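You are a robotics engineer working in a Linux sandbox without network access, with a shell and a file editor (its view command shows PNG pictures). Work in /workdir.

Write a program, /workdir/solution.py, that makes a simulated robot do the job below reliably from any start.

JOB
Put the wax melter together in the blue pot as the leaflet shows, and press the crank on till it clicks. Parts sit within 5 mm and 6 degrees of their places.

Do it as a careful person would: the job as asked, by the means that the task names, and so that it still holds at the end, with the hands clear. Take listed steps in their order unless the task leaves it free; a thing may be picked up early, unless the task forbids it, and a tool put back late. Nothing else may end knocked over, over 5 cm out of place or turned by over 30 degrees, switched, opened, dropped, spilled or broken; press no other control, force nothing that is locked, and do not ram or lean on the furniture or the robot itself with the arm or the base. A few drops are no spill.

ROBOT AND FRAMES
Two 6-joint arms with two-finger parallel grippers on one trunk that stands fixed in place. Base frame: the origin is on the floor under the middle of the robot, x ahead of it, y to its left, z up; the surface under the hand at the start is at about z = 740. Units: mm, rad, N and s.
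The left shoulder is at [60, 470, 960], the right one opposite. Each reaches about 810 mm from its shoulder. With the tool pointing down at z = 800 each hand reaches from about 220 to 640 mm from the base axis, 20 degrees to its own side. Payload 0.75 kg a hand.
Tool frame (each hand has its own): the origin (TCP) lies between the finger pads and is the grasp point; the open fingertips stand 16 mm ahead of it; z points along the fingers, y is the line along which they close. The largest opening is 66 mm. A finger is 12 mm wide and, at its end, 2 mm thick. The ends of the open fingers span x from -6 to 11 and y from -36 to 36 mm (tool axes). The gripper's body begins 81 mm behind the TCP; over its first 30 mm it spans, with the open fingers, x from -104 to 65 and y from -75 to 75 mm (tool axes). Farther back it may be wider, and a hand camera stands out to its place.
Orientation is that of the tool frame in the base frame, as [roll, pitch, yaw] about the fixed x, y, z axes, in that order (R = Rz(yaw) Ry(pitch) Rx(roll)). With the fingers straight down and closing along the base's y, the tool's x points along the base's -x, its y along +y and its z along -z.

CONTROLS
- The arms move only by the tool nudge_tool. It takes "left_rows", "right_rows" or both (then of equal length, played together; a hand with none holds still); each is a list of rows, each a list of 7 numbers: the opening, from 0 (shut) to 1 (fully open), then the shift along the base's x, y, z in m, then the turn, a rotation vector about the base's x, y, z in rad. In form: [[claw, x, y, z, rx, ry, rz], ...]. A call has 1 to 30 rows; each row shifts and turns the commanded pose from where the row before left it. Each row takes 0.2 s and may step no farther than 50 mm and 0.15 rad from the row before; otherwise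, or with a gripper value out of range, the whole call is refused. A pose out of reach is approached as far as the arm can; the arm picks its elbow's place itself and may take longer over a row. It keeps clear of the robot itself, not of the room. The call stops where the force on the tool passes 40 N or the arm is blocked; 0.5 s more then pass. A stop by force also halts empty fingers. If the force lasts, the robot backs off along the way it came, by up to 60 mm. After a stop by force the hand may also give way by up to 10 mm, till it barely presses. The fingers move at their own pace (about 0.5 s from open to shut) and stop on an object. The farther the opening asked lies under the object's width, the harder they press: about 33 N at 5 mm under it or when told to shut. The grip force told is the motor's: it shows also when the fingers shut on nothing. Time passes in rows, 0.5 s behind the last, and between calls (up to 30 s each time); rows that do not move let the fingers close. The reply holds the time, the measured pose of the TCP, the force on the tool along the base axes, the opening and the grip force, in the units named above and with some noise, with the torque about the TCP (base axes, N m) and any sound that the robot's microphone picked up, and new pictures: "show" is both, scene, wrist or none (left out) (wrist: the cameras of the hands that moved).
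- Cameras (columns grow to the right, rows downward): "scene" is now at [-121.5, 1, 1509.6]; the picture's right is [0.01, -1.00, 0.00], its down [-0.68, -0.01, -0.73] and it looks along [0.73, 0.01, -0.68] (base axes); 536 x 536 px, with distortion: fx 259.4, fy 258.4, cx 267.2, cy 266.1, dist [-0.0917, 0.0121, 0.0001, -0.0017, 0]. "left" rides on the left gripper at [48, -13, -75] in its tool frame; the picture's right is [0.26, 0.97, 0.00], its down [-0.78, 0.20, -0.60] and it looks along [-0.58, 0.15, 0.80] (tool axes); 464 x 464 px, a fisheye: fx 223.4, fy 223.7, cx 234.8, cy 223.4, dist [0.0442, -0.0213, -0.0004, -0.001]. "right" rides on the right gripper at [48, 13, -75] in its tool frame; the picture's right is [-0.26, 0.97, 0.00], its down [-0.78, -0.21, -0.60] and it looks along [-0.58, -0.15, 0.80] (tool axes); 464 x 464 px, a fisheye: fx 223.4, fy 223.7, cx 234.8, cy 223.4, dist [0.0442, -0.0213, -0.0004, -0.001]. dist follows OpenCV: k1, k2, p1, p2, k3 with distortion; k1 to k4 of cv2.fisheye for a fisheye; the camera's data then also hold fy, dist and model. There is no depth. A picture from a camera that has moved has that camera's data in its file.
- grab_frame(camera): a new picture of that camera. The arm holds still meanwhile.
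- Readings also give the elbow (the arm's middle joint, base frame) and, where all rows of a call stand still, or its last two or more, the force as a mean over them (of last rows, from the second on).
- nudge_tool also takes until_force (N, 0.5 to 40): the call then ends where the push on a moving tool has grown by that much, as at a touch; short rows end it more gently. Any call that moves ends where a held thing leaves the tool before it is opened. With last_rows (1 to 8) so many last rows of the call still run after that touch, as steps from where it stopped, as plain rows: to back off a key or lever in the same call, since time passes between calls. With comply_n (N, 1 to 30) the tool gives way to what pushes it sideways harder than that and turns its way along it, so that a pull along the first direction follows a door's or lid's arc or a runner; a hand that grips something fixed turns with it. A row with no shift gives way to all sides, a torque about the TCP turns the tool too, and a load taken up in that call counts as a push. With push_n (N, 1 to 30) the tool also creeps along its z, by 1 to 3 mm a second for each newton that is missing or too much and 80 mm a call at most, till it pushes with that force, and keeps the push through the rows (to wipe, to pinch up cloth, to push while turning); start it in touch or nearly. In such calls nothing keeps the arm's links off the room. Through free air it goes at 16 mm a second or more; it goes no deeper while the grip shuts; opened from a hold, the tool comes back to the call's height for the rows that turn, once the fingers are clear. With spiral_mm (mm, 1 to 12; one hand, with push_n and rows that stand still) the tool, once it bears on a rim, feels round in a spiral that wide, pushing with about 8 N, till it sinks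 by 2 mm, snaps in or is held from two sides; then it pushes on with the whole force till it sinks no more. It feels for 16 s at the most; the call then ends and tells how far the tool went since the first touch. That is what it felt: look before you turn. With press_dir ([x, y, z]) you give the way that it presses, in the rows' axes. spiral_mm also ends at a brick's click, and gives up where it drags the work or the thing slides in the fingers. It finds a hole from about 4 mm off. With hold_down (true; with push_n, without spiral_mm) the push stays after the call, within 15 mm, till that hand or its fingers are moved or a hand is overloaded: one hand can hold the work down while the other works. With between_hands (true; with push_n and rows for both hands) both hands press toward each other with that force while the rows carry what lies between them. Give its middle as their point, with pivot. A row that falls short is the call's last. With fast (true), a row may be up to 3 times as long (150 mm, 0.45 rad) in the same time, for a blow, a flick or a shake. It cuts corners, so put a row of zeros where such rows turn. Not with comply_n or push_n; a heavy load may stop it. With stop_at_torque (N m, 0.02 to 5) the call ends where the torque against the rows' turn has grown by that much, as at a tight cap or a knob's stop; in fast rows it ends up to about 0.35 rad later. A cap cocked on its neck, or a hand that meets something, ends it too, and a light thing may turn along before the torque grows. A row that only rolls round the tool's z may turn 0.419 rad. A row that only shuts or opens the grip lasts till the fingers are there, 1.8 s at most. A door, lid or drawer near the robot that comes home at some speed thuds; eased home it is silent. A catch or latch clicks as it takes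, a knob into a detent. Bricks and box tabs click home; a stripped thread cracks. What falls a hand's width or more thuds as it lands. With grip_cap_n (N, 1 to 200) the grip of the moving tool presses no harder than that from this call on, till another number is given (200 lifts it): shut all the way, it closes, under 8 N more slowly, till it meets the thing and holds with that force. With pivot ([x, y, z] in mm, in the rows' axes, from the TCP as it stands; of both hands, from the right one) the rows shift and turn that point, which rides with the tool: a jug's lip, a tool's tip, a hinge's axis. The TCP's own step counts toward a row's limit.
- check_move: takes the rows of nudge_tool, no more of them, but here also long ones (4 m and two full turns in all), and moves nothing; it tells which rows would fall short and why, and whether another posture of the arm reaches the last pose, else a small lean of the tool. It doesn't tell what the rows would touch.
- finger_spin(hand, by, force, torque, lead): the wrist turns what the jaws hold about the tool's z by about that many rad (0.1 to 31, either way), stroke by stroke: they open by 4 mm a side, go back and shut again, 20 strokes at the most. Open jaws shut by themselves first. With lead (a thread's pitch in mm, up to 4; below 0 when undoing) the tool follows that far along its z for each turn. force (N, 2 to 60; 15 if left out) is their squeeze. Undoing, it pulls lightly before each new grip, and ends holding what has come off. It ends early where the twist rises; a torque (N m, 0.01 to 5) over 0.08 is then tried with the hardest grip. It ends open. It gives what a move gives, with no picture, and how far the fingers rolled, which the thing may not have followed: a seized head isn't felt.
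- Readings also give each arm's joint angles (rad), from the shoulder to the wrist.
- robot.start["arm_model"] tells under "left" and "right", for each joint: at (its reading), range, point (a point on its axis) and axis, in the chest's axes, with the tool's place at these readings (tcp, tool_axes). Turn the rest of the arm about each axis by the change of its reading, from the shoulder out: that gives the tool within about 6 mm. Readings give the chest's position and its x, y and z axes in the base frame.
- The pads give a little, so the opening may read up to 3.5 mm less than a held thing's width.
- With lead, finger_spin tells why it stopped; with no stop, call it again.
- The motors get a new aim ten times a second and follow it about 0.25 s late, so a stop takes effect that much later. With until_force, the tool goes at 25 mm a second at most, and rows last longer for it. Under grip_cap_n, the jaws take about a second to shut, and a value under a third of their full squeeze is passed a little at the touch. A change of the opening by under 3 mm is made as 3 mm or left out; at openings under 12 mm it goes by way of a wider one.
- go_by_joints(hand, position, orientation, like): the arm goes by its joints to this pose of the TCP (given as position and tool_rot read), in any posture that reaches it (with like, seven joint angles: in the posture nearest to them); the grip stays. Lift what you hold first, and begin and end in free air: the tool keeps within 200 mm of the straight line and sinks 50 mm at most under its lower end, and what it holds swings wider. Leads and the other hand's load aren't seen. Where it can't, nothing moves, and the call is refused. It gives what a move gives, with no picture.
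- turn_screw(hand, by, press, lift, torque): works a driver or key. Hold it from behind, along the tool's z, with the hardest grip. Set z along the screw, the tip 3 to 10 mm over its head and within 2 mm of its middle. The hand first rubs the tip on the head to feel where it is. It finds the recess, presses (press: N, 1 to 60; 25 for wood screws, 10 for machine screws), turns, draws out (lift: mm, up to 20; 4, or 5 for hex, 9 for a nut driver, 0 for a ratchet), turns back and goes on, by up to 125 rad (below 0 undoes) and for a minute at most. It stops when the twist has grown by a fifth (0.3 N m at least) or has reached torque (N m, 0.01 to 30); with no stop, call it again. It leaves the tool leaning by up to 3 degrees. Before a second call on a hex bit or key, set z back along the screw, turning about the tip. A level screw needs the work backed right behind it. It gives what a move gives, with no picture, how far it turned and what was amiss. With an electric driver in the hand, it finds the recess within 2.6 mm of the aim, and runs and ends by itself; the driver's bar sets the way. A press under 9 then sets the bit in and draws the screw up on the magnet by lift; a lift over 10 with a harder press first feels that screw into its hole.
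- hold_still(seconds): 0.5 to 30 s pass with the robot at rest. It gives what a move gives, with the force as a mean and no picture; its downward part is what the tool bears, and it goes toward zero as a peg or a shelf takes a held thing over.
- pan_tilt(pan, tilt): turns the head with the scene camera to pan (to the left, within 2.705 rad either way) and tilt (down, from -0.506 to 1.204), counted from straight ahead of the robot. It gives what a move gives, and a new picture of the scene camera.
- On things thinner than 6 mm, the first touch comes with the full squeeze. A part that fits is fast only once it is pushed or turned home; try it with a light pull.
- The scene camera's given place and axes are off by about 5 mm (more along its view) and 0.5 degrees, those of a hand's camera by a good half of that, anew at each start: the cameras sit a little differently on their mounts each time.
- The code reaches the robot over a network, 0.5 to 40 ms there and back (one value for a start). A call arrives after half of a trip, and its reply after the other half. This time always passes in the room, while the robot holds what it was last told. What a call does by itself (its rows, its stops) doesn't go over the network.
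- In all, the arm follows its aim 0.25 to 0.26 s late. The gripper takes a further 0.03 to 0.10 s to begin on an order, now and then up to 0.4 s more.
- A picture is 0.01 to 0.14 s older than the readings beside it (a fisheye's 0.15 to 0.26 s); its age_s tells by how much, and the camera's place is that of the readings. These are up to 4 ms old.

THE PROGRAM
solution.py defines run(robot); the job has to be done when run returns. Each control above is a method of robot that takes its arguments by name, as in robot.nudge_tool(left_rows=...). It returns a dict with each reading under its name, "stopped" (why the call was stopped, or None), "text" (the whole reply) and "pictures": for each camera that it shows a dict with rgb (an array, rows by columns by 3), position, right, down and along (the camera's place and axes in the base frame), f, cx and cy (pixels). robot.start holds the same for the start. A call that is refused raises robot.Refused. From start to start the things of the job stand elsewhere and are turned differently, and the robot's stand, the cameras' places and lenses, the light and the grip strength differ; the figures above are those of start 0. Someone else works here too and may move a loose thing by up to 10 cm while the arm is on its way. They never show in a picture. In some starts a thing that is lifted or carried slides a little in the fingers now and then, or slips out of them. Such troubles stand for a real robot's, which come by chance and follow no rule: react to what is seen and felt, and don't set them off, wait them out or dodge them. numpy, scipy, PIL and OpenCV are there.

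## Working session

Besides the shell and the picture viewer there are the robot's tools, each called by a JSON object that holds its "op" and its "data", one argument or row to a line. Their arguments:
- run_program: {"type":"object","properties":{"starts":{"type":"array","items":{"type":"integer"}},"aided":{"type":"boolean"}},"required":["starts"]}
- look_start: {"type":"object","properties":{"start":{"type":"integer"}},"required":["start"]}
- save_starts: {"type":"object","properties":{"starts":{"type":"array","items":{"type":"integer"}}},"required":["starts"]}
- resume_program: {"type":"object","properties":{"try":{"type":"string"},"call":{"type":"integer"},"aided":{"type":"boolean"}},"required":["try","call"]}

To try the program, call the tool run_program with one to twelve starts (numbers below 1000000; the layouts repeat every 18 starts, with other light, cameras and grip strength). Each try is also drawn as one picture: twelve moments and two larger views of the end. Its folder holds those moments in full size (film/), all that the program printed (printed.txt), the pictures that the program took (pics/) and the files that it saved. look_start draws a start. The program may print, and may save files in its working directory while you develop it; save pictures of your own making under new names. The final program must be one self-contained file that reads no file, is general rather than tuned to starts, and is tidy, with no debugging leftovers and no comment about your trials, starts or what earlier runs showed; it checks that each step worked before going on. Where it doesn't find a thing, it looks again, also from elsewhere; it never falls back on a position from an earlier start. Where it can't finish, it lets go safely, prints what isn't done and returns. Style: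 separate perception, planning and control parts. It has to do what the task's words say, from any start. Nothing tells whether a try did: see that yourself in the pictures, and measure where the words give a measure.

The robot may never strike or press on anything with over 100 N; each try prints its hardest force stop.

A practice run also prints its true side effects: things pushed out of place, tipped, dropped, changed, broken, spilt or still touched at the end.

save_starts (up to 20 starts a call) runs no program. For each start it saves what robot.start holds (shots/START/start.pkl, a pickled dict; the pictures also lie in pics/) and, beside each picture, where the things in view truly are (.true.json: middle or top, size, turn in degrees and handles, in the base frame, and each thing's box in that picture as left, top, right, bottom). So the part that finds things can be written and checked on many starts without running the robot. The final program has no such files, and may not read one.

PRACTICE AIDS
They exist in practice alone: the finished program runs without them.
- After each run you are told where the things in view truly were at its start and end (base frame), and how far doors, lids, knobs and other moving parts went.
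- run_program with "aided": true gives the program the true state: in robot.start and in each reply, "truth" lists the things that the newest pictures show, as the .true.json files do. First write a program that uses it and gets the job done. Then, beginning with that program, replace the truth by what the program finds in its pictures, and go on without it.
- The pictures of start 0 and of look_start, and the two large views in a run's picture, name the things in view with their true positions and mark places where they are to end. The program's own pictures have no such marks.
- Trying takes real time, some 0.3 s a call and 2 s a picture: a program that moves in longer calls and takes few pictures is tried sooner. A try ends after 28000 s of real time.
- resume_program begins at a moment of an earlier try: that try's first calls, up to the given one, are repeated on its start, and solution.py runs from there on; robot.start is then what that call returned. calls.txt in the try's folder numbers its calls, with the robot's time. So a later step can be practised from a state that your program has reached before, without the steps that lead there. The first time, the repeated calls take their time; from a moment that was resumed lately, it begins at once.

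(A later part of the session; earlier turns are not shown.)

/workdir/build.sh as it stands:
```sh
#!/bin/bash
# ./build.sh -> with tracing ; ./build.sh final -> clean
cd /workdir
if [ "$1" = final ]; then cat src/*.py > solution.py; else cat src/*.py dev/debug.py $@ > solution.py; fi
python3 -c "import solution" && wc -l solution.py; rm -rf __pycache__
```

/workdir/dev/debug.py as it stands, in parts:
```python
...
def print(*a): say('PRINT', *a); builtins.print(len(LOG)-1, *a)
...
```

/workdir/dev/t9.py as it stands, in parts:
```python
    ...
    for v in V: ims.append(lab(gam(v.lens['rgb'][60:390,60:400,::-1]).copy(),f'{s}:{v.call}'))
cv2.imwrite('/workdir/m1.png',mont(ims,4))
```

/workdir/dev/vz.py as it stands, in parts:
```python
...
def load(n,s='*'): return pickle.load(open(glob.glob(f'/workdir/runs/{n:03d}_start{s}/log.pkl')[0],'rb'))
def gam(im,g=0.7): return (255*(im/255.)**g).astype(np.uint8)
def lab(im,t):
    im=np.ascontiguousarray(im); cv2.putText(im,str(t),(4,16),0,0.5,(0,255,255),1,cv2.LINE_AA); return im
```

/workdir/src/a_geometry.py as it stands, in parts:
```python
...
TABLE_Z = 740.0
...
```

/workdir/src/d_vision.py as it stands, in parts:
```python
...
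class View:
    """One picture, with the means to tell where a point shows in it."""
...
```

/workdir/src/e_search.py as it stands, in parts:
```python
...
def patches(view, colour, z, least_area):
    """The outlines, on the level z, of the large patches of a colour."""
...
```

{"op": "run_program", "data": {
  "starts": [64,65,66,67,68,69,70,71,72,73,74,75],
  "aided": false
}}

```text
start 64: the program ran to its end; ended at 737 s after 434 calls; force stops 0; side effects: none; picture: runs/017_start64/film.png
truly, at the start (base frame, mm): water pot middle [495.0, -13.0, 807.0], turned 129.0 degrees; trivet middle [378.0, 242.0, 751.0], turned -90.0 degrees; wax pot middle [516.0, 306.0, 791.0], turned -90.0 degrees; stirrer middle [326.0, -268.0, 820.0], turned -90.0 degrees; melter lid middle [465.0, -278.0, 766.0], turned -90.0 degrees; wax strainer middle [493.0, 195.0, 760.0], turned -142.0 degrees; stopper middle [363.0, 352.0, 755.0], turned -90.0 degrees; dial thermometer middle [327.0, -359.0, 784.0], turned -90.0 degrees; crank middle [480.0, -388.0, 762.0], turned -90.0 degrees; pot tray middle [448.0, 270.0, 746.0], turned -90.0 degrees; stirrer block middle [326.0, -298.0, 760.0], turned -90.0 degrees; lid tray middle [421.0, -313.0, 746.0], turned -90.0 degrees
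truly, at the end (base frame, mm): water pot middle [503.0, -17.0, 807.0], turned 147.0 degrees; wax pot middle [510.0, -8.0, 807.0], turned -98.0 degrees; melter lid middle [500.0, -23.0, 870.0], turned 147.0 degrees; wax strainer middle [540.0, -26.0, 855.0], turned -130.0 degrees; stopper middle [540.0, -25.0, 874.0], turned -123.0 degrees; dial thermometer middle [479.0, 14.0, 848.0], turned 148.0 degrees; crank middle [526.0, 16.0, 914.0], turned 147.0 degrees; stirrer block middle [324.0, -300.0, 760.0], turned -90.0 degrees; lid tray middle [421.0, -313.0, 746.0], turned -90.0 degrees; pot tray middle [448.0, 270.0, 746.0], turned -90.0 degrees
The wax melter is put together.

start 65: the program ran to its end; ended at 849 s after 503 calls; force stops 0; side effects: none; picture: runs/017_start65/film.png
truly, at the start (base frame, mm): water pot middle [554.0, -4.0, 807.0], turned 110.0 degrees; trivet middle [437.0, 246.0, 751.0], turned -91.0 degrees; wax pot middle [576.0, 307.0, 791.0], turned -91.0 degrees; stirrer middle [386.0, -310.0, 820.0], turned -82.0 degrees; melter lid middle [525.0, -301.0, 766.0], turned -82.0 degrees; wax strainer middle [578.0, 173.0, 760.0], turned 75.0 degrees; stopper middle [424.0, 356.0, 755.0], turned -91.0 degrees; dial thermometer middle [398.0, -400.0, 784.0], turned -83.0 degrees; crank middle [584.0, -391.0, 753.0], turned 31.0 degrees; stirrer block middle [390.0, -339.0, 760.0], turned -82.0 degrees; pot tray middle [507.0, 273.0, 746.0], turned -91.0 degrees; lid tray middle [486.0, -342.0, 746.0], turned -82.0 degrees
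truly, at the end (base frame, mm): water pot middle [555.0, -2.0, 807.0], turned 101.0 degrees; wax pot middle [567.0, 2.0, 807.0], turned 169.0 degrees; melter lid middle [549.0, -2.0, 870.0], turned 102.0 degrees; wax strainer middle [575.0, -31.0, 855.0], turned 41.0 degrees; stopper middle [575.0, -31.0, 874.0], turned -148.0 degrees; dial thermometer middle [559.0, 40.0, 848.0], turned 101.0 degrees; crank middle [594.0, 9.0, 914.0], turned 103.0 degrees; stirrer block middle [389.0, -340.0, 760.0], turned -82.0 degrees; lid tray middle [486.0, -342.0, 746.0], turned -82.0 degrees; pot tray middle [507.0, 273.0, 746.0], turned -91.0 degrees
The wax melter is put together.

start 66: the program ran to its end; ended at 1006 s after 673 calls; force stops 0; side effects: none; picture: runs/017_start66/film.png
truly, at the start (base frame, mm): water pot middle [568.0, -17.0, 807.0], turned -61.0 degrees; trivet middle [428.0, 242.0, 751.0], turned -90.0 degrees; wax pot middle [566.0, 306.0, 791.0], turned -90.0 degrees; stirrer middle [401.0, -275.0, 820.0], turned -88.0 degrees; melter lid middle [540.0, -282.0, 766.0], turned -88.0 degrees; wax strainer middle [531.0, 178.0, 760.0], turned 87.0 degrees; stopper middle [413.0, 352.0, 755.0], turned -90.0 degrees; dial thermometer middle [404.0, -366.0, 784.0], turned -89.0 degrees; crank middle [558.0, -400.0, 753.0], turned -162.0 degrees; stirrer block middle [402.0, -305.0, 760.0], turned -88.0 degrees; lid tray middle [497.0, -318.0, 746.0], turned -88.0 degrees; pot tray middle [498.0, 270.0, 746.0], turned -90.0 degrees
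truly, at the end (base frame, mm): water pot middle [572.0, -18.0, 807.0], turned -62.0 degrees; trivet middle [563.0, -23.0, 752.0], turned -62.0 degrees; wax pot middle [563.0, -24.0, 807.0], turned -102.0 degrees; stirrer middle [562.0, -24.0, 835.0], turned -61.0 degrees; melter lid middle [579.0, -14.0, 870.0], turned -62.0 degrees; wax strainer middle [546.0, 7.0, 855.0], turned 48.0 degrees; stopper middle [546.0, 7.0, 874.0], turned -130.0 degrees; dial thermometer middle [580.0, -58.0, 848.0], turned -62.0 degrees; crank middle [538.0, -36.0, 914.0], turned -63.0 degrees; stirrer block middle [401.0, -306.0, 760.0], turned -89.0 degrees; lid tray middle [497.0, -318.0, 746.0], turned -88.0 degrees; pot tray middle [498.0, 270.0, 746.0], turned -90.0 degrees
Trying again, as the wax pot does not go in.
Trying again, as a move was cut short (stopped in row 5 (left hand): the held thing left the tool; the commanded pose is now the measured one).
The wax melter is put together.

start 67: the program ran to its end; ended at 739 s after 449 calls; force stops 0; side effects: none; picture: runs/017_start67/film.png
truly, at the start (base frame, mm): water pot middle [515.0, -29.0, 807.0], turned -98.0 degrees; trivet middle [382.0, 232.0, 751.0], turned -88.0 degrees; wax pot middle [517.0, 301.0, 791.0], turned -88.0 degrees; stirrer middle [337.0, -282.0, 820.0], turned -83.0 degrees; melter lid middle [476.0, -276.0, 766.0], turned -83.0 degrees; wax strainer middle [543.0, 162.0, 760.0], turned -137.0 degrees; stopper middle [363.0, 342.0, 755.0], turned -88.0 degrees; dial thermometer middle [348.0, -372.0, 784.0], turned -83.0 degrees; crank middle [504.0, -383.0, 762.0], turned -83.0 degrees; stirrer block middle [340.0, -312.0, 760.0], turned -83.0 degrees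; pot tray middle [451.0, 263.0, 746.0], turned -88.0 degrees; lid tray middle [436.0, -316.0, 746.0], turned -83.0 degrees
truly, at the end (base frame, mm): water pot middle [516.0, -32.0, 807.0], turned -108.0 degrees; trivet middle [507.0, -29.0, 752.0], turned -108.0 degrees; wax pot middle [505.0, -30.0, 807.0], turned -149.0 degrees; stirrer middle [504.0, -30.0, 835.0], turned -108.0 degrees; melter lid middle [523.0, -35.0, 870.0], turned -107.0 degrees; wax strainer middle [515.0, 2.0, 855.0], turned 160.0 degrees; stopper middle [515.0, 2.0, 874.0], turned -173.0 degrees; dial thermometer middle [494.0, -67.0, 848.0], turned -106.0 degrees; crank middle [479.0, -21.0, 914.0], turned -108.0 degrees; stirrer block middle [341.0, -312.0, 760.0], turned -83.0 degrees; lid tray middle [436.0, -316.0, 746.0], turned -83.0 degrees; pot tray middle [451.0, 262.0, 746.0], turned -88.0 degrees
Trying again, as a move was cut short (stopped in row 6 (left hand): the held thing left the tool; the commanded pose is now the measured one).
The wax melter is put together.

start 68: the program ran to its end; ended at 685 s after 418 calls; force stops 0; side effects: none; picture: runs/017_start68/film.png
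truly, at the start (base frame, mm): water pot middle [434.0, -24.0, 807.0], turned 92.0 degrees; trivet middle [328.0, 242.0, 751.0], turned -90.0 degrees; wax pot middle [466.0, 306.0, 791.0], turned -90.0 degrees; stirrer middle [289.0, -264.0, 820.0], turned -90.0 degrees; melter lid middle [428.0, -274.0, 766.0], turned -90.0 degrees; wax strainer middle [464.0, 181.0, 760.0], turned -47.0 degrees; stopper middle [313.0, 352.0, 755.0], turned -90.0 degrees; dial thermometer middle [289.0, -355.0, 784.0], turned -90.0 degrees; crank middle [442.0, -384.0, 762.0], turned -90.0 degrees; pot tray middle [398.0, 270.0, 746.0], turned -90.0 degrees; stirrer block middle [289.0, -294.0, 760.0], turned -90.0 degrees; lid tray middle [384.0, -309.0, 746.0], turned -90.0 degrees; melter leaflet middle [724.0, -39.0, 873.0], turned -105.0 degrees
truly, at the end (base frame, mm): water pot middle [440.0, -27.0, 807.0], turned 91.0 degrees; wax pot middle [452.0, -27.0, 807.0], turned -132.0 degrees; stirrer middle [453.0, -27.0, 835.0], turned -89.0 degrees; melter lid middle [434.0, -27.0, 870.0], turned 91.0 degrees; wax strainer middle [453.0, -60.0, 855.0], turned -90.0 degrees; stopper middle [454.0, -60.0, 874.0], turned -157.0 degrees; dial thermometer middle [453.0, 12.0, 848.0], turned 91.0 degrees; crank middle [480.0, -25.0, 914.0], turned 92.0 degrees; stirrer block middle [287.0, -296.0, 760.0], turned -90.0 degrees; lid tray middle [384.0, -309.0, 746.0], turned -90.0 degrees; pot tray middle [398.0, 270.0, 746.0], turned -90.0 degrees
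Trying again, as the thermometer has turned.
The wax melter is put together.

start 69: the program ran to its end; ended at 713 s after 431 calls; force stops 0; side effects: none; picture: runs/017_start69/film.png
truly, at the start (base frame, mm): water pot middle [435.0, -15.0, 807.0], turned -91.0 degrees; trivet middle [328.0, 242.0, 751.0], turned -90.0 degrees; wax pot middle [466.0, 306.0, 791.0], turned -90.0 degrees; stirrer middle [303.0, -265.0, 820.0], turned -90.0 degrees; melter lid middle [442.0, -275.0, 766.0], turned -90.0 degrees; wax strainer middle [439.0, 189.0, 760.0], turned 88.0 degrees; stopper middle [313.0, 352.0, 755.0], turned -90.0 degrees; dial thermometer middle [303.0, -356.0, 784.0], turned -90.0 degrees; crank middle [457.0, -385.0, 762.0], turned -90.0 degrees; pot tray middle [398.0, 270.0, 746.0], turned -90.0 degrees; stirrer block middle [303.0, -295.0, 760.0], turned -90.0 degrees; lid tray middle [398.0, -310.0, 746.0], turned -90.0 degrees
truly, at the end (base frame, mm): water pot middle [492.0, -93.0, 807.0], turned -93.0 degrees; wax pot middle [482.0, -94.0, 807.0], turned -138.0 degrees; melter lid middle [501.0, -94.0, 870.0], turned -92.0 degrees; wax strainer middle [484.0, -60.0, 855.0], turned 40.0 degrees; stopper middle [485.0, -60.0, 874.0], turned -163.0 degrees; dial thermometer middle [481.0, -132.0, 848.0], turned -93.0 degrees; crank middle [455.0, -92.0, 914.0], turned -94.0 degrees; stirrer block middle [304.0, -296.0, 760.0], turned -90.0 degrees; lid tray middle [398.0, -310.0, 746.0], turned -90.0 degrees; pot tray middle [398.0, 270.0, 746.0], turned -90.0 degrees
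Trying again, as the pot is no longer where it was.
The wax melter is put together.

start 70: the program ran to its end; ended at 761 s after 471 calls; force stops 0; side effects: none; picture: runs/017_start70/film.png
truly, at the start (base frame, mm): water pot middle [463.0, -92.0, 807.0], turned -83.0 degrees; trivet middle [328.0, 142.0, 751.0], turned -90.0 degrees; wax pot middle [466.0, 206.0, 791.0], turned -90.0 degrees; stirrer middle [299.0, -363.0, 820.0], turned -94.0 degrees; melter lid middle [437.0, -383.0, 766.0], turned -94.0 degrees; wax strainer middle [438.0, 76.0, 760.0], turned -66.0 degrees; stopper middle [313.0, 252.0, 755.0], turned -90.0 degrees; dial thermometer middle [293.0, -454.0, 784.0], turned -94.0 degrees; crank middle [444.0, -494.0, 762.0], turned -94.0 degrees; pot tray middle [398.0, 170.0, 746.0], turned -90.0 degrees; stirrer block middle [297.0, -393.0, 760.0], turned -94.0 degrees; lid tray middle [391.0, -415.0, 746.0], turned -94.0 degrees; melter leaflet middle [705.0, -88.0, 873.0], turned -91.0 degrees
truly, at the end (base frame, mm): water pot middle [466.0, -92.0, 807.0], turned -80.0 degrees; trivet middle [453.0, -94.0, 752.0], turned -80.0 degrees; wax pot middle [454.0, -94.0, 807.0], turned -100.0 degrees; stirrer middle [453.0, -95.0, 835.0], turned -77.0 degrees; melter lid middle [472.0, -91.0, 870.0], turned -80.0 degrees; wax strainer middle [447.0, -62.0, 855.0], turned -101.0 degrees; stopper middle [448.0, -62.0, 874.0], turned -127.0 degrees; dial thermometer middle [460.0, -133.0, 848.0], turned -79.0 degrees; crank middle [426.0, -99.0, 914.0], turned -80.0 degrees; stirrer block middle [296.0, -394.0, 760.0], turned -95.0 degrees; lid tray middle [391.0, -415.0, 746.0], turned -94.0 degrees
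Trying again, as the stopper is no longer where it was.
The wax melter is put together.

start 71: the program ran to its end; ended at 735 s after 460 calls; force stops 0; side effects: none; picture: runs/017_start71/film.png
truly, at the start (base frame, mm): water pot middle [448.0, -57.0, 807.0], turned -76.0 degrees; trivet middle [328.0, 192.0, 751.0], turned -90.0 degrees; wax pot middle [466.0, 256.0, 791.0], turned -90.0 degrees; stirrer middle [294.0, -317.0, 820.0], turned -90.0 degrees; melter lid middle [433.0, -327.0, 766.0], turned -90.0 degrees; wax strainer middle [525.0, 123.0, 760.0], turned 15.0 degrees; stopper middle [313.0, 302.0, 755.0], turned -90.0 degrees; dial thermometer middle [294.0, -408.0, 784.0], turned -90.0 degrees; crank middle [447.0, -437.0, 762.0], turned -90.0 degrees; pot tray middle [398.0, 220.0, 746.0], turned -90.0 degrees; stirrer block middle [294.0, -347.0, 760.0], turned -90.0 degrees; lid tray middle [389.0, -362.0, 746.0], turned -90.0 degrees
truly, at the end (base frame, mm): water pot middle [446.0, -63.0, 807.0], turned -80.0 degrees; trivet middle [437.0, -66.0, 752.0], turned -79.0 degrees; wax pot middle [435.0, -66.0, 807.0], turned -97.0 degrees; stirrer middle [435.0, -66.0, 835.0], turned -79.0 degrees; melter lid middle [454.0, -61.0, 870.0], turned -78.0 degrees; wax strainer middle [429.0, -32.0, 855.0], turned 26.0 degrees; stopper middle [429.0, -32.0, 874.0], turned -124.0 degrees; dial thermometer middle [444.0, -103.0, 848.0], turned -78.0 degrees; crank middle [409.0, -70.0, 914.0], turned -80.0 degrees; stirrer block middle [294.0, -348.0, 760.0], turned -91.0 degrees; lid tray middle [389.0, -362.0, 746.0], turned -90.0 degrees
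Trying again, as a move was cut short (stopped in row 7 (left hand): the held thing left the tool; the commanded pose is now the measured one).
The wax melter is put together.

start 72: the program ran to its end; ended at 777 s after 455 calls; force stops 0; side effects: none; picture: runs/017_start72/film.png
truly, at the start (base frame, mm): water pot middle [537.0, 18.0, 807.0], turned -167.0 degrees; trivet middle [378.0, 242.0, 751.0], turned -90.0 degrees; wax pot middle [516.0, 306.0, 791.0], turned -90.0 degrees; stirrer middle [353.0, -265.0, 820.0], turned -90.0 degrees; melter lid middle [492.0, -275.0, 766.0], turned -90.0 degrees; wax strainer middle [541.0, 201.0, 760.0], turned -84.0 degrees; stopper middle [363.0, 352.0, 755.0], turned -90.0 degrees; dial thermometer middle [353.0, -356.0, 784.0], turned -90.0 degrees; crank middle [537.0, -392.0, 753.0], turned 17.0 degrees; pot tray middle [448.0, 270.0, 746.0], turned -90.0 degrees; stirrer block middle [353.0, -295.0, 760.0], turned -90.0 degrees; lid tray middle [448.0, -310.0, 746.0], turned -90.0 degrees
truly, at the end (base frame, mm): water pot middle [533.0, 19.0, 807.0], turned 172.0 degrees; wax pot middle [535.0, 29.0, 807.0], turned -118.0 degrees; melter lid middle [533.0, 9.0, 870.0], turned 173.0 degrees; wax strainer middle [570.0, 23.0, 855.0], turned -68.0 degrees; stopper middle [570.0, 24.0, 874.0], turned -102.0 degrees; dial thermometer middle [497.0, 33.0, 848.0], turned 174.0 degrees; crank middle [540.0, 55.0, 914.0], turned 170.0 degrees; stirrer block middle [351.0, -296.0, 760.0], turned -90.0 degrees; lid tray middle [448.0, -310.0, 746.0], turned -90.0 degrees; pot tray middle [448.0, 270.0, 746.0], turned -90.0 degrees
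The wax melter is put together.

start 73: the program ran to its end; ended at 701 s after 418 calls; force stops 0; side effects: none; picture: runs/017_start73/film.png
truly, at the start (base frame, mm): water pot middle [459.0, -23.0, 807.0], turned -129.0 degrees; trivet middle [328.0, 242.0, 751.0], turned -90.0 degrees; wax pot middle [466.0, 306.0, 791.0], turned -90.0 degrees; stirrer middle [289.0, -265.0, 820.0], turned -92.0 degrees; melter lid middle [427.0, -280.0, 766.0], turned -92.0 degrees; wax strainer middle [479.0, 177.0, 760.0], turned -166.0 degrees; stopper middle [313.0, 352.0, 755.0], turned -90.0 degrees; dial thermometer middle [285.0, -355.0, 784.0], turned -92.0 degrees; crank middle [437.0, -391.0, 762.0], turned -92.0 degrees; stirrer block middle [287.0, -294.0, 760.0], turned -92.0 degrees; pot tray middle [398.0, 270.0, 746.0], turned -90.0 degrees; lid tray middle [382.0, -313.0, 746.0], turned -92.0 degrees; melter leaflet middle [744.0, 22.0, 873.0], turned -86.0 degrees
truly, at the end (base frame, mm): water pot middle [463.0, -25.0, 807.0], turned -135.0 degrees; wax pot middle [456.0, -18.0, 807.0], turned -155.0 degrees; melter lid middle [469.0, -32.0, 870.0], turned -135.0 degrees; wax strainer middle [480.0, 5.0, 855.0], turned 104.0 degrees; stopper middle [481.0, 5.0, 874.0], turned 158.0 degrees; dial thermometer middle [428.0, -46.0, 848.0], turned -135.0 degrees; crank middle [436.0, 0.0, 914.0], turned -135.0 degrees; stirrer block middle [287.0, -296.0, 760.0], turned -93.0 degrees; lid tray middle [382.0, -313.0, 746.0], turned -92.0 degrees; pot tray middle [398.0, 270.0, 746.0], turned -90.0 degrees
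The wax melter is put together.

start 74: the program ran to its end; ended at 836 s after 490 calls; force stops 0; side effects: none; picture: runs/017_start74/film.png
truly, at the start (base frame, mm): water pot middle [502.0, -67.0, 807.0], turned -179.0 degrees; trivet middle [377.0, 223.0, 751.0], turned -95.0 degrees; wax pot middle [520.0, 275.0, 791.0], turned -95.0 degrees; stirrer middle [343.0, -265.0, 820.0], turned -90.0 degrees; melter lid middle [482.0, -276.0, 766.0], turned -90.0 degrees; wax strainer middle [532.0, 160.0, 760.0], turned -95.0 degrees; stopper middle [372.0, 334.0, 755.0], turned -95.0 degrees; dial thermometer middle [343.0, -356.0, 784.0], turned -90.0 degrees; crank middle [506.0, -395.0, 753.0], turned -41.0 degrees; pot tray middle [449.0, 245.0, 746.0], turned -95.0 degrees; stirrer block middle [343.0, -295.0, 760.0], turned -90.0 degrees; lid tray middle [438.0, -311.0, 746.0], turned -90.0 degrees
truly, at the end (base frame, mm): water pot middle [503.0, -71.0, 807.0], turned 170.0 degrees; wax pot middle [505.0, -60.0, 807.0], turned -108.0 degrees; stirrer middle [505.0, -59.0, 835.0], turned -11.0 degrees; melter lid middle [502.0, -78.0, 871.0], turned 170.0 degrees; wax strainer middle [539.0, -66.0, 855.0], turned -85.0 degrees; stopper middle [539.0, -66.0, 874.0], turned -84.0 degrees; dial thermometer middle [467.0, -52.0, 848.0], turned 170.0 degrees; crank middle [510.0, -32.0, 914.0], turned 170.0 degrees; stirrer block middle [342.0, -297.0, 760.0], turned -90.0 degrees; lid tray middle [438.0, -311.0, 746.0], turned -90.0 degrees
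The wax melter is put together.

start 75: the program ran to its end; ended at 788 s after 488 calls; force stops 0; side effects: none; picture: runs/017_start75/film.png
truly, at the start (base frame, mm): water pot middle [478.0, -15.0, 807.0], turned 67.0 degrees; trivet middle [370.0, 259.0, 751.0], turned -96.0 degrees; wax pot middle [513.0, 309.0, 791.0], turned -96.0 degrees; stirrer middle [343.0, -265.0, 820.0], turned -93.0 degrees; melter lid middle [481.0, -282.0, 766.0], turned -93.0 degrees; wax strainer middle [488.0, 199.0, 760.0], turned 138.0 degrees; stopper middle [366.0, 370.0, 755.0], turned -96.0 degrees; dial thermometer middle [339.0, -356.0, 784.0], turned -93.0 degrees; crank middle [465.0, -377.0, 753.0], turned -130.0 degrees; stirrer block middle [342.0, -295.0, 760.0], turned -93.0 degrees; lid tray middle [436.0, -315.0, 746.0], turned -93.0 degrees; pot tray middle [442.0, 280.0, 746.0], turned -96.0 degrees
truly, at the end (base frame, mm): water pot middle [481.0, -14.0, 807.0], turned 68.0 degrees; wax pot middle [492.0, -19.0, 807.0], turned -140.0 degrees; stirrer middle [493.0, -19.0, 835.0], turned -113.0 degrees; melter lid middle [475.0, -12.0, 871.0], turned 69.0 degrees; wax strainer middle [482.0, -51.0, 855.0], turned 54.0 degrees; stopper middle [482.0, -50.0, 874.0], turned -161.0 degrees; dial thermometer middle [507.0, 16.0, 848.0], turned 68.0 degrees; crank middle [518.0, -29.0, 914.0], turned 70.0 degrees; stirrer block middle [342.0, -295.0, 760.0], turned -93.0 degrees; lid tray middle [436.0, -315.0, 746.0], turned -93.0 degrees; pot tray middle [442.0, 280.0, 746.0], turned -96.0 degrees
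The wax melter is put together.
```

View /workdir/runs/017_start69/film.png

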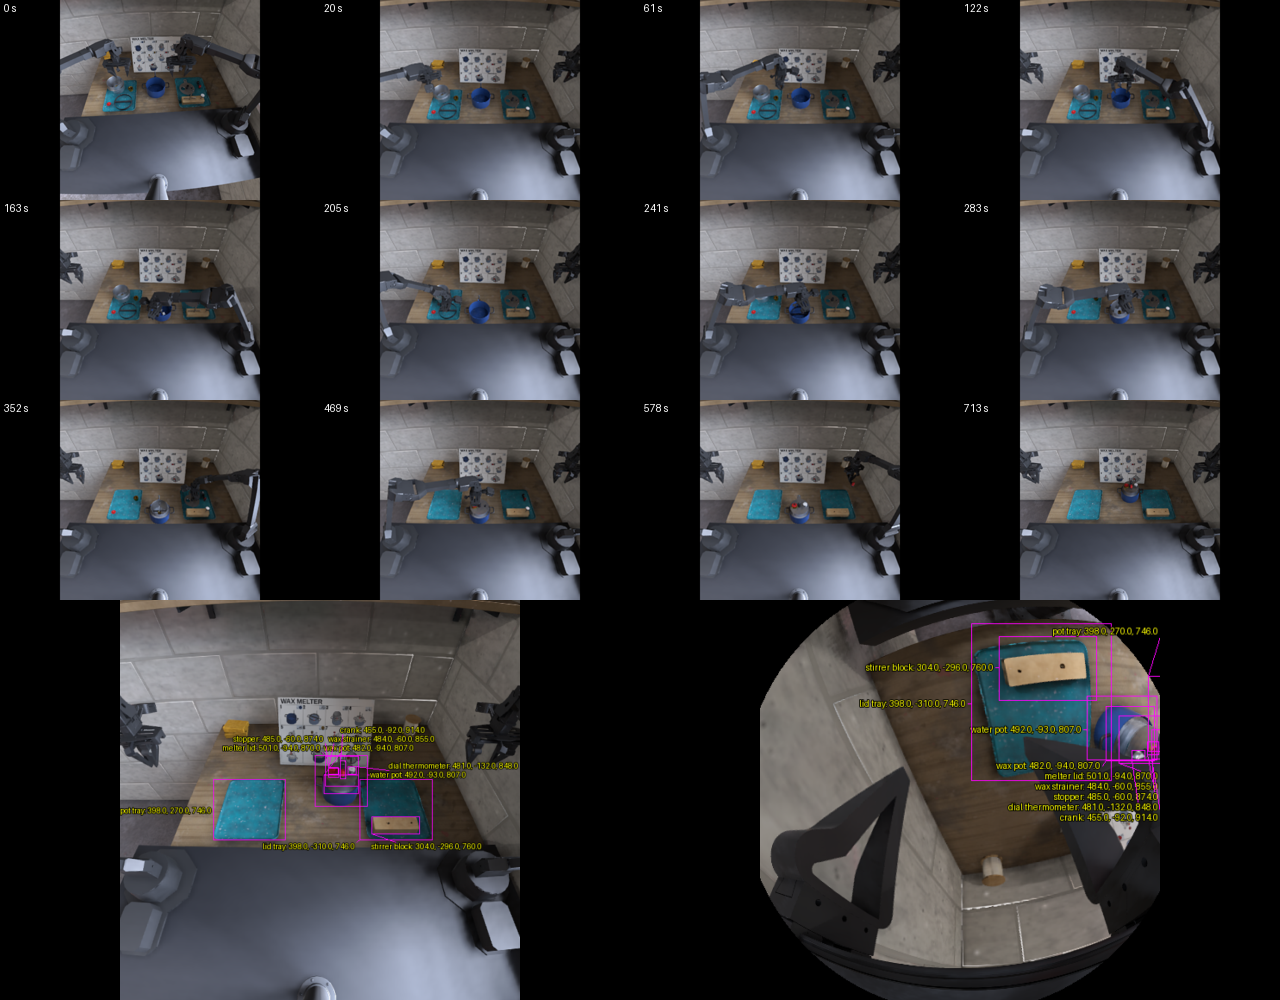

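```bash
cd /workdir && cp solution.py dev/final_run017.py && cp -r src dev/src_v6 && ls runs/017_start66/pics | grep png | tr '\n' ' ' | cut -c1-1100; echo; ls runs/017_start69/pics | grep png | tr '\n' ' ' | cut -c1-600; echo; cat runs/017_start66/pics/$(ls runs/017_start66/pics | grep json | sed -n 40p) | cut -c1-600; sed -n 100,110p runs/017_start66/calls.txt
```

```text
000_left.png 000_right.png 000_scene.png 004_scene.png 006_left.png 009_left.png 011_left.png 014_left.png 016_left.png 019_left.png 021_left.png 024_left.png 026_left.png 029_left.png 031_left.png 036_right.png 038_right.png 041_right.png 044_right.png 046_right.png 049_right.png 051_right.png 054_right.png 056_right.png 059_right.png 061_right.png 064_right.png 066_right.png 081_right.png 084_right.png 089_left.png 094_left.png 098_left.png 100_left.png 112_left.png 113_scene.png 132_left.png 134_left.png 137_left.png 139_left.png 141_left.png 143_left.png 158_left.png 159_scene.png 185_left.png 186_scene.png 200_left.png 201_scene.png 229_left.png 230_scene.png 258_left.png 259_scene.png 271_left.png 272_scene.png 309_left.png 311_left.png 314_left.png 316_left.png 328_left.png 329_scene.png 362_left.png 364_left.png 368_right.png 370_right.png 381_right.png 394_right.png 397_right.png 399_right.png 401_right.png 408_right.png 416_right.png 418_right.png 421_right.png 423_right.png 426_right.png 428_right.png 437_right.png 438_scene.png 466_right.png 468_right.png 472_left.png 474

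000_left.png 000_right.png 000_scene.png 004_scene.png 006_left.png 009_left.png 011_left.png 014_left.png 016_left.png 019_left.png 021_left.png 024_left.png 026_left.png 029_left.png 031_left.png 036_right.png 038_right.png 041_right.png 044_right.png 046_right.png 049_right.png 051_right.png 054_right.png 056_right.png 059_right.png 061_right.png 064_right.png 066_right.png 068_right.png 071_right.png 073_right.png 075_right.png 092_right.png 094_right.png 099_left.png 104_left.png 107_left.png 109_left.png 120_left.png 122_scene.png 138_left.png 140_left.png 142_left.png 145_left.png 149_l

{"position": [367.4, 79.6, 991.8], "right": [0.0317, 0.9994, 0.0148], "down": [0.8016, -0.0342, 0.5968], "along": [0.5969, -0.0071, -0.8022], "f": 223.4, "cx": 234.8, "cy": 223.4, "fy": 223.7, "dist": [0.0442, -0.0213, -0.0004, -0.001], "model": "fisheye", "age_s": 0.205}
100 217.2 s nudge_tool
101 218.5 s nudge_tool
102 220.0 s nudge_tool
103 221.3 s nudge_tool
104 222.9 s nudge_tool
105 224.2 s nudge_tool
106 225.9 s nudge_tool
107 227.9 s nudge_tool
108 228.8 s nudge_tool
109 230.5 s nudge_tool
110 231.3 s nudge_tool
```

```bash
cd /workdir/dev && python3 - <<'E'
from eng import *
import json
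def im(s,n): return lab(gam(cv2.imread(f'/workdir/runs/017_start{s}/pics/{n}.png')),f'{s} {n}') if 0 else cv2.putText(gam(cv2.imread(f'/workdir/runs/017_start{s}/pics/{n}.png')).copy(),f'{s} {n}',(5,455),0,0.6,(0,255,255),1)
a=[im(66,n+'_left') for n in ('158','185','229','271','309','328')]
cv2.imwrite('/workdir/m1.png',np.vstack([np.hstack(a[:3]),np.hstack(a[3:])]))
# where the pot shows in start 69 before any touch
for n in ('059','061','064','066','068','071'):
    p=json.load(open(f'/workdir/runs/017_start69/pics/{n}_right.json')); p['rgb']=cv2.imread(f'/workdir/runs/017_start69/pics/{n}_right.png')[...,::-1].copy()
    v=View(p); P=patches(v,'blue',TABLE_Z+42,3000); print(n,'camera z',p['position'][2],[np.round(cv2.minAreaRect(h)[0]) for h in P[:1]])
E
```

```text
059 camera z 1045.4 [array([447., -31.])]
061 camera z 1037.3 [array([427.,  -8.])]
064 camera z 941.6 [array([503., -74.])]
066 camera z 938.3 [array([515., -66.])]
068 camera z 1044.3 [array([ 505., -101.])]
071 camera z 1034.6 [array([487., -95.])]
```

View /workdir/m1.png

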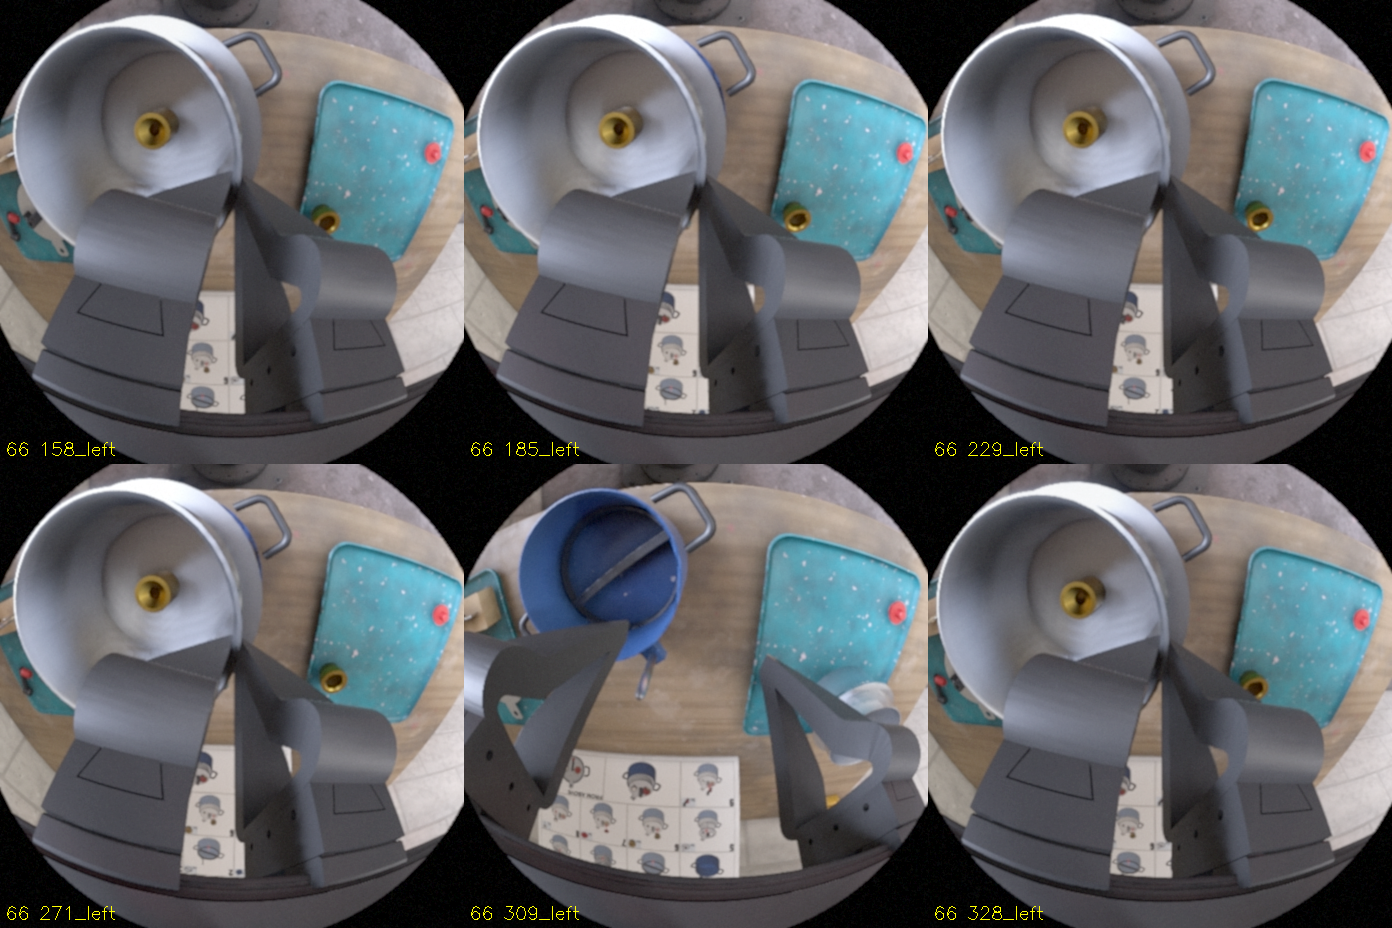

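```bash
cd /workdir && ./build.sh
```

```text
2085 solution.py
```

{"op": "run_program", "data": {
  "starts": [66,84,76,77,78,79,80,81],
  "aided": true
}}

```text
start 66: the program ran to its end; ended at 815 s after 489 calls; force stops 0; side effects: none; picture: runs/018_start66/film.png
truly, at the start (base frame, mm): water pot middle [568.0, -17.0, 807.0], turned -61.0 degrees; trivet middle [428.0, 242.0, 751.0], turned -90.0 degrees; wax pot middle [566.0, 306.0, 791.0], turned -90.0 degrees; stirrer middle [401.0, -275.0, 820.0], turned -88.0 degrees; melter lid middle [540.0, -282.0, 766.0], turned -88.0 degrees; wax strainer middle [531.0, 178.0, 760.0], turned 87.0 degrees; stopper middle [413.0, 352.0, 755.0], turned -90.0 degrees; dial thermometer middle [404.0, -366.0, 784.0], turned -89.0 degrees; crank middle [558.0, -400.0, 753.0], turned -162.0 degrees; stirrer block middle [402.0, -305.0, 760.0], turned -88.0 degrees; lid tray middle [497.0, -318.0, 746.0], turned -88.0 degrees; pot tray middle [498.0, 270.0, 746.0], turned -90.0 degrees
truly, at the end (base frame, mm): water pot middle [574.0, -21.0, 807.0], turned -64.0 degrees; trivet middle [563.0, -25.0, 752.0], turned -64.0 degrees; wax pot middle [565.0, -26.0, 807.0], turned -174.0 degrees; stirrer middle [564.0, -25.0, 835.0], turned -64.0 degrees; melter lid middle [582.0, -16.0, 870.0], turned -64.0 degrees; wax strainer middle [551.0, 5.0, 855.0], turned 45.0 degrees; stopper middle [551.0, 5.0, 874.0], turned -132.0 degrees; dial thermometer middle [582.0, -59.0, 848.0], turned -64.0 degrees; crank middle [540.0, -36.0, 914.0], turned -65.0 degrees; stirrer block middle [401.0, -306.0, 760.0], turned -89.0 degrees; lid tray middle [497.0, -318.0, 746.0], turned -88.0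 degrees; pot tray middle [498.0, 270.0, 746.0], turned -90.0 degrees
178 lowered stirrer False off 4.9,5.7,10.8,1.4,-1.1,-0.0
212 ! ['stopped in row 5 (right hand): the held thing left the tool; the commanded pose is now the measured one']
212 Trying again, as a move was cut short (stopped in row 5 (right hand): the held thing left the tool; the commanded pose is now the measured one).
441 ! ['heard: snap']
485 The wax melter is put together.
489 clock 814.8 cpu 101 wall 905

start 84: the program ran to its end; ended at 757 s after 473 calls; force stops 0; side effects: none; picture: runs/018_start84/film.png
truly, at the start (base frame, mm): water pot middle [568.0, -17.0, 807.0], turned -61.0 degrees; trivet middle [428.0, 242.0, 751.0], turned -90.0 degrees; wax pot middle [566.0, 306.0, 791.0], turned -90.0 degrees; stirrer middle [401.0, -275.0, 820.0], turned -88.0 degrees; melter lid middle [540.0, -282.0, 766.0], turned -88.0 degrees; wax strainer middle [531.0, 178.0, 760.0], turned 87.0 degrees; stopper middle [413.0, 352.0, 755.0], turned -90.0 degrees; dial thermometer middle [404.0, -366.0, 784.0], turned -89.0 degrees; crank middle [558.0, -400.0, 753.0], turned -162.0 degrees; stirrer block middle [402.0, -305.0, 760.0], turned -88.0 degrees; pot tray middle [498.0, 270.0, 746.0], turned -90.0 degrees; lid tray middle [497.0, -318.0, 746.0], turned -88.0 degrees
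truly, at the end (base frame, mm): water pot middle [572.0, -18.0, 807.0], turned -62.0 degrees; trivet middle [563.0, -24.0, 752.0], turned -62.0 degrees; wax pot middle [563.0, -24.0, 807.0], turned -107.0 degrees; stirrer middle [562.0, -24.0, 835.0], turned -61.0 degrees; melter lid middle [580.0, -14.0, 870.0], turned -61.0 degrees; wax strainer middle [546.0, 6.0, 855.0], turned 46.0 degrees; stopper middle [547.0, 6.0, 874.0], turned -130.0 degrees; dial thermometer middle [582.0, -57.0, 848.0], turned -61.0 degrees; crank middle [539.0, -36.0, 914.0], turned -63.0 degrees; stirrer block middle [401.0, -306.0, 760.0], turned -88.0 degrees; lid tray middle [498.0, -318.0, 746.0], turned -88.0 degrees; pot tray middle [498.0, 270.0, 746.0], turned -90.0 degrees
147 lowered wax pot False off 2.4,-2.1,66.5,-0.9,-0.3,0.1
426 ! ['heard: snap']
469 The wax melter is put together.
473 clock 757.2 cpu 92 wall 838

start 76: the program ran to its end; ended at 779 s after 465 calls; force stops 0; side effects: none; picture: runs/018_start76/film.png
truly, at the start (base frame, mm): water pot middle [529.0, -20.0, 807.0], turned -113.0 degrees; trivet middle [379.0, 241.0, 751.0], turned -89.0 degrees; wax pot middle [517.0, 307.0, 791.0], turned -89.0 degrees; stirrer middle [353.0, -265.0, 820.0], turned -90.0 degrees; melter lid middle [492.0, -275.0, 766.0], turned -90.0 degrees; wax strainer middle [526.0, 167.0, 760.0], turned 151.0 degrees; stopper middle [363.0, 351.0, 755.0], turned -89.0 degrees; dial thermometer middle [353.0, -356.0, 784.0], turned -90.0 degrees; crank middle [524.0, -388.0, 753.0], turned -111.0 degrees; stirrer block middle [353.0, -295.0, 760.0], turned -90.0 degrees; lid tray middle [448.0, -310.0, 746.0], turned -90.0 degrees; pot tray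 middle [449.0, 270.0, 746.0], turned -89.0 degrees
truly, at the end (base frame, mm): water pot middle [449.0, 4.0, 807.0], turned -111.0 degrees; wax pot middle [438.0, 8.0, 807.0], turned -133.0 degrees; melter lid middle [457.0, 1.0, 870.0], turned -111.0 degrees; wax strainer middle [452.0, 39.0, 855.0], turned 55.0 degrees; stopper middle [452.0, 38.0, 874.0], turned 175.0 degrees; dial thermometer middle [425.0, -28.0, 848.0], turned -110.0 degrees; crank middle [414.0, 18.0, 914.0], turned -112.0 degrees; stirrer block middle [352.0, -296.0, 760.0], turned -90.0 degrees; lid tray middle [448.0, -310.0, 746.0], turned -90.0 degrees; pot tray middle [449.0, 270.0, 746.0], turned -89.0 degrees
52 Trying again, as the pot is no longer where it was.
421 ! ['heard: snap']
461 The wax melter is put together.
465 clock 779.2 cpu 98 wall 853

start 77: the program ran to its end; ended at 778 s after 453 calls; force stops 0; side effects: none; picture: runs/018_start77/film.png
truly, at the start (base frame, mm): water pot middle [497.0, -23.0, 807.0], turned 89.0 degrees; trivet middle [374.0, 243.0, 751.0], turned -101.0 degrees; wax pot middle [522.0, 280.0, 791.0], turned -101.0 degrees; stirrer middle [344.0, -262.0, 820.0], turned -93.0 degrees; melter lid middle [482.0, -278.0, 766.0], turned -93.0 degrees; wax strainer middle [522.0, 164.0, 760.0], turned -101.0 degrees; stopper middle [380.0, 354.0, 755.0], turned -101.0 degrees; dial thermometer middle [340.0, -353.0, 784.0], turned -93.0 degrees; crank middle [465.0, -389.0, 753.0], turned 157.0 degrees; stirrer block middle [342.0, -292.0, 760.0], turned -93.0 degrees; lid tray middle [437.0, -311.0, 746.0], turned -93.0 degrees; pot tray middle [448.0, 258.0, 746.0], turned -101.0 degrees
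truly, at the end (base frame, mm): water pot middle [499.0, -24.0, 807.0], turned 89.0 degrees; wax pot middle [511.0, -25.0, 807.0], turned -148.0 degrees; stirrer middle [512.0, -25.0, 835.0], turned -90.0 degrees; melter lid middle [493.0, -24.0, 871.0], turned 89.0 degrees; wax strainer middle [512.0, -59.0, 855.0], turned -166.0 degrees; stopper middle [512.0, -59.0, 874.0], turned -143.0 degrees; dial thermometer middle [513.0, 14.0, 848.0], turned 90.0 degrees; crank middle [539.0, -24.0, 914.0], turned 90.0 degrees; stirrer block middle [342.0, -293.0, 760.0], turned -93.0 degrees; lid tray middle [437.0, -311.0, 746.0], turned -93.0 degrees; pot tray middle [448.0, 257.0, 746.0], turned -101.0 degrees
406 ! ['heard: snap']
450 The wax melter is put together.
453 clock 778.4 cpu 92 wall 893

start 78: the program ran to its end; ended at 735 s after 437 calls; force stops 0; side effects: none; picture: runs/018_start78/film.png
truly, at the start (base frame, mm): water pot middle [505.0, -27.0, 807.0], turned 2.0 degrees; trivet middle [397.0, 203.0, 751.0], turned -89.0 degrees; wax pot middle [534.0, 270.0, 791.0], turned -89.0 degrees; stirrer middle [342.0, -286.0, 820.0], turned -84.0 degrees; melter lid middle [481.0, -282.0, 766.0], turned -84.0 degrees; wax strainer middle [597.0, 153.0, 760.0], turned -10.0 degrees; stopper middle [380.0, 313.0, 755.0], turned -89.0 degrees; dial thermometer middle [352.0, -377.0, 784.0], turned -84.0 degrees; crank middle [507.0, -390.0, 762.0], turned -84.0 degrees; stirrer block middle [345.0, -316.0, 760.0], turned -84.0 degrees; lid tray middle [441.0, -322.0, 746.0], turned -84.0 degrees; pot tray middle [467.0, 233.0, 746.0], turned -89.0 degrees
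truly, at the end (base frame, mm): water pot middle [504.0, -27.0, 807.0], turned 11.0 degrees; trivet middle [506.0, -39.0, 752.0], turned 11.0 degrees; wax pot middle [506.0, -38.0, 807.0], turned -98.0 degrees; stirrer middle [507.0, -38.0, 835.0], turned 11.0 degrees; melter lid middle [504.0, -19.0, 870.0], turned 10.0 degrees; wax strainer middle [474.0, -43.0, 855.0], turned 23.0 degrees; stopper middle [475.0, -43.0, 874.0], turned -57.0 degrees; dial thermometer middle [545.0, -31.0, 848.0], turned 9.0 degrees; crank middle [512.0, -64.0, 914.0], turned 11.0 degrees; stirrer block middle [345.0, -317.0, 760.0], turned -83.0 degrees; lid tray middle [441.0, -322.0, 746.0], turned -84.0 degrees; pot tray middle [467.0, 233.0, 746.0], turned -89.0 degrees
389 ! ['heard: snap']
433 The wax melter is put together.
437 clock 734.5 cpu 83 wall 842

start 79: the program ran to its end; ended at 760 s after 445 calls; force stops 0; side effects: none; picture: runs/018_start79/film.png
truly, at the start (base frame, mm): water pot middle [447.0, 8.0, 807.0], turned -94.0 degrees; trivet middle [327.0, 241.0, 751.0], turned -91.0 degrees; wax pot middle [466.0, 302.0, 791.0], turned -91.0 degrees; stirrer middle [299.0, -276.0, 820.0], turned -87.0 degrees; melter lid middle [438.0, -279.0, 766.0], turned -87.0 degrees; wax strainer middle [442.0, 184.0, 760.0], turned -106.0 degrees; stopper middle [315.0, 351.0, 755.0], turned -91.0 degrees; dial thermometer middle [304.0, -367.0, 784.0], turned -87.0 degrees; crank middle [487.0, -396.0, 753.0], turned 176.0 degrees; stirrer block middle [300.0, -306.0, 760.0], turned -87.0 degrees; pot tray middle [398.0, 267.0, 746.0], turned -91.0 degrees; lid tray middle [396.0, -316.0, 746.0], turned -87.0 degrees; melter leaflet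 middle [708.0, 12.0, 873.0], turned -91.0 degrees
truly, at the end (base frame, mm): water pot middle [363.0, 11.0, 807.0], turned -94.0 degrees; wax pot middle [353.0, 12.0, 807.0], turned -141.0 degrees; melter lid middle [372.0, 12.0, 870.0], turned -94.0 degrees; wax strainer middle [355.0, 48.0, 855.0], turned -156.0 degrees; stopper middle [355.0, 47.0, 874.0], turned -167.0 degrees; dial thermometer middle [350.0, -25.0, 848.0], turned -93.0 degrees; crank middle [325.0, 16.0, 914.0], turned -96.0 degrees; stirrer block middle [299.0, -307.0, 760.0], turned -87.0 degrees; lid tray middle [396.0, -316.0, 746.0], turned -87.0 degrees; pot tray middle [398.0, 267.0, 746.0], turned -91.0 degrees
54 Trying again, as the pot is no longer where it was.
403 ! ['heard: snap']
441 The wax melter is put together.
445 clock 759.9 cpu 100 wall 844

start 80: the program ran to its end; ended at 808 s after 484 calls; force stops 0; side effects: none; picture: runs/018_start80/film.png
truly, at the start (base frame, mm): water pot middle [559.0, -75.0, 807.0], turned -85.0 degrees; trivet middle [438.0, 166.0, 751.0], turned -85.0 degrees; wax pot middle [569.0, 243.0, 791.0], turned -85.0 degrees; stirrer middle [388.0, -327.0, 820.0], turned -88.0 degrees; melter lid middle [527.0, -334.0, 766.0], turned -88.0 degrees; wax strainer middle [582.0, 111.0, 760.0], turned 128.0 degrees; stopper middle [413.0, 275.0, 755.0], turned -85.0 degrees; dial thermometer middle [391.0, -418.0, 784.0], turned -88.0 degrees; crank middle [545.0, -443.0, 762.0], turned -88.0 degrees; pot tray middle [505.0, 201.0, 746.0], turned -85.0 degrees; stirrer block middle [389.0, -357.0, 760.0], turned -88.0 degrees; lid tray middle [484.0, -370.0, 746.0], turned -88.0 degrees
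truly, at the end (base frame, mm): water pot middle [563.0, -76.0, 807.0], turned -78.0 degrees; trivet middle [551.0, -78.0, 752.0], turned 102.0 degrees; wax pot middle [552.0, -79.0, 807.0], turned -73.0 degrees; stirrer middle [552.0, -79.0, 835.0], turned -78.0 degrees; melter lid middle [572.0, -74.0, 870.0], turned -77.0 degrees; wax strainer middle [546.0, -46.0, 855.0], turned 93.0 degrees; stopper middle [546.0, -46.0, 874.0], turned -148.0 degrees; dial thermometer middle [562.0, -116.0, 848.0], turned -78.0 degrees; crank middle [526.0, -84.0, 914.0], turned -79.0 degrees; stirrer block middle [389.0, -358.0, 760.0], turned -89.0 degrees; lid tray middle [484.0, -370.0, 746.0], turned -88.0 degrees
86 ! ['stopped in row 5 (left hand): the held thing left the tool; the commanded pose is now the measured one']
86 Trying again, as a move was cut short (stopped in row 5 (left hand): the held thing left the tool; the commanded pose is now the measured one).
353 ! ['stopped in row 5 (right hand): the held thing left the tool; the commanded pose is now the measured one']
353 Trying again, as a move was cut short (stopped in row 5 (right hand): the held thing left the tool; the commanded pose is now the measured one).
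437 ! ['heard: snap']
481 The wax melter is put together.
484 clock 808.3 cpu 88 wall 837

start 81: the program ran to its end; ended at 776 s after 453 calls; force stops 0; side effects: none; picture: runs/018_start81/film.png
truly, at the start (base frame, mm): water pot middle [553.0, -33.0, 807.0], turned -178.0 degrees; trivet middle [437.0, 210.0, 751.0], turned -91.0 degrees; wax pot middle [576.0, 272.0, 791.0], turned -91.0 degrees; stirrer middle [403.0, -265.0, 820.0], turned -90.0 degrees; melter lid middle [542.0, -275.0, 766.0], turned -90.0 degrees; wax strainer middle [596.0, 157.0, 760.0], turned -91.0 degrees; stopper middle [423.0, 320.0, 755.0], turned -91.0 degrees; dial thermometer middle [403.0, -356.0, 784.0], turned -90.0 degrees; crank middle [571.0, -385.0, 753.0], turned -116.0 degrees; stirrer block middle [403.0, -295.0, 760.0], turned -90.0 degrees; pot tray middle [507.0, 237.0, 746.0], turned -91.0 degrees; lid tray middle [498.0, -310.0, 746.0], turned -90.0 degrees
truly, at the end (base frame, mm): water pot middle [558.0, -34.0, 807.0], turned 178.0 degrees; wax pot middle [559.0, -24.0, 807.0], turned -69.0 degrees; stirrer middle [559.0, -23.0, 835.0], turned -2.0 degrees; melter lid middle [558.0, -42.0, 870.0], turned 177.0 degrees; wax strainer middle [594.0, -26.0, 855.0], turned -71.0 degrees; stopper middle [594.0, -25.0, 874.0], turned -116.0 degrees; dial thermometer middle [520.0, -21.0, 848.0], turned 178.0 degrees; crank middle [560.0, 4.0, 914.0], turned 177.0 degrees; stirrer block middle [402.0, -297.0, 760.0], turned -90.0 degrees; lid tray middle [498.0, -310.0, 746.0], turned -90.0 degrees; pot tray middle [507.0, 237.0, 746.0], turned -91.0 degrees
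409 ! ['heard: snap']
449 The wax melter is put together.
453 clock 776.4 cpu 86 wall 853
```

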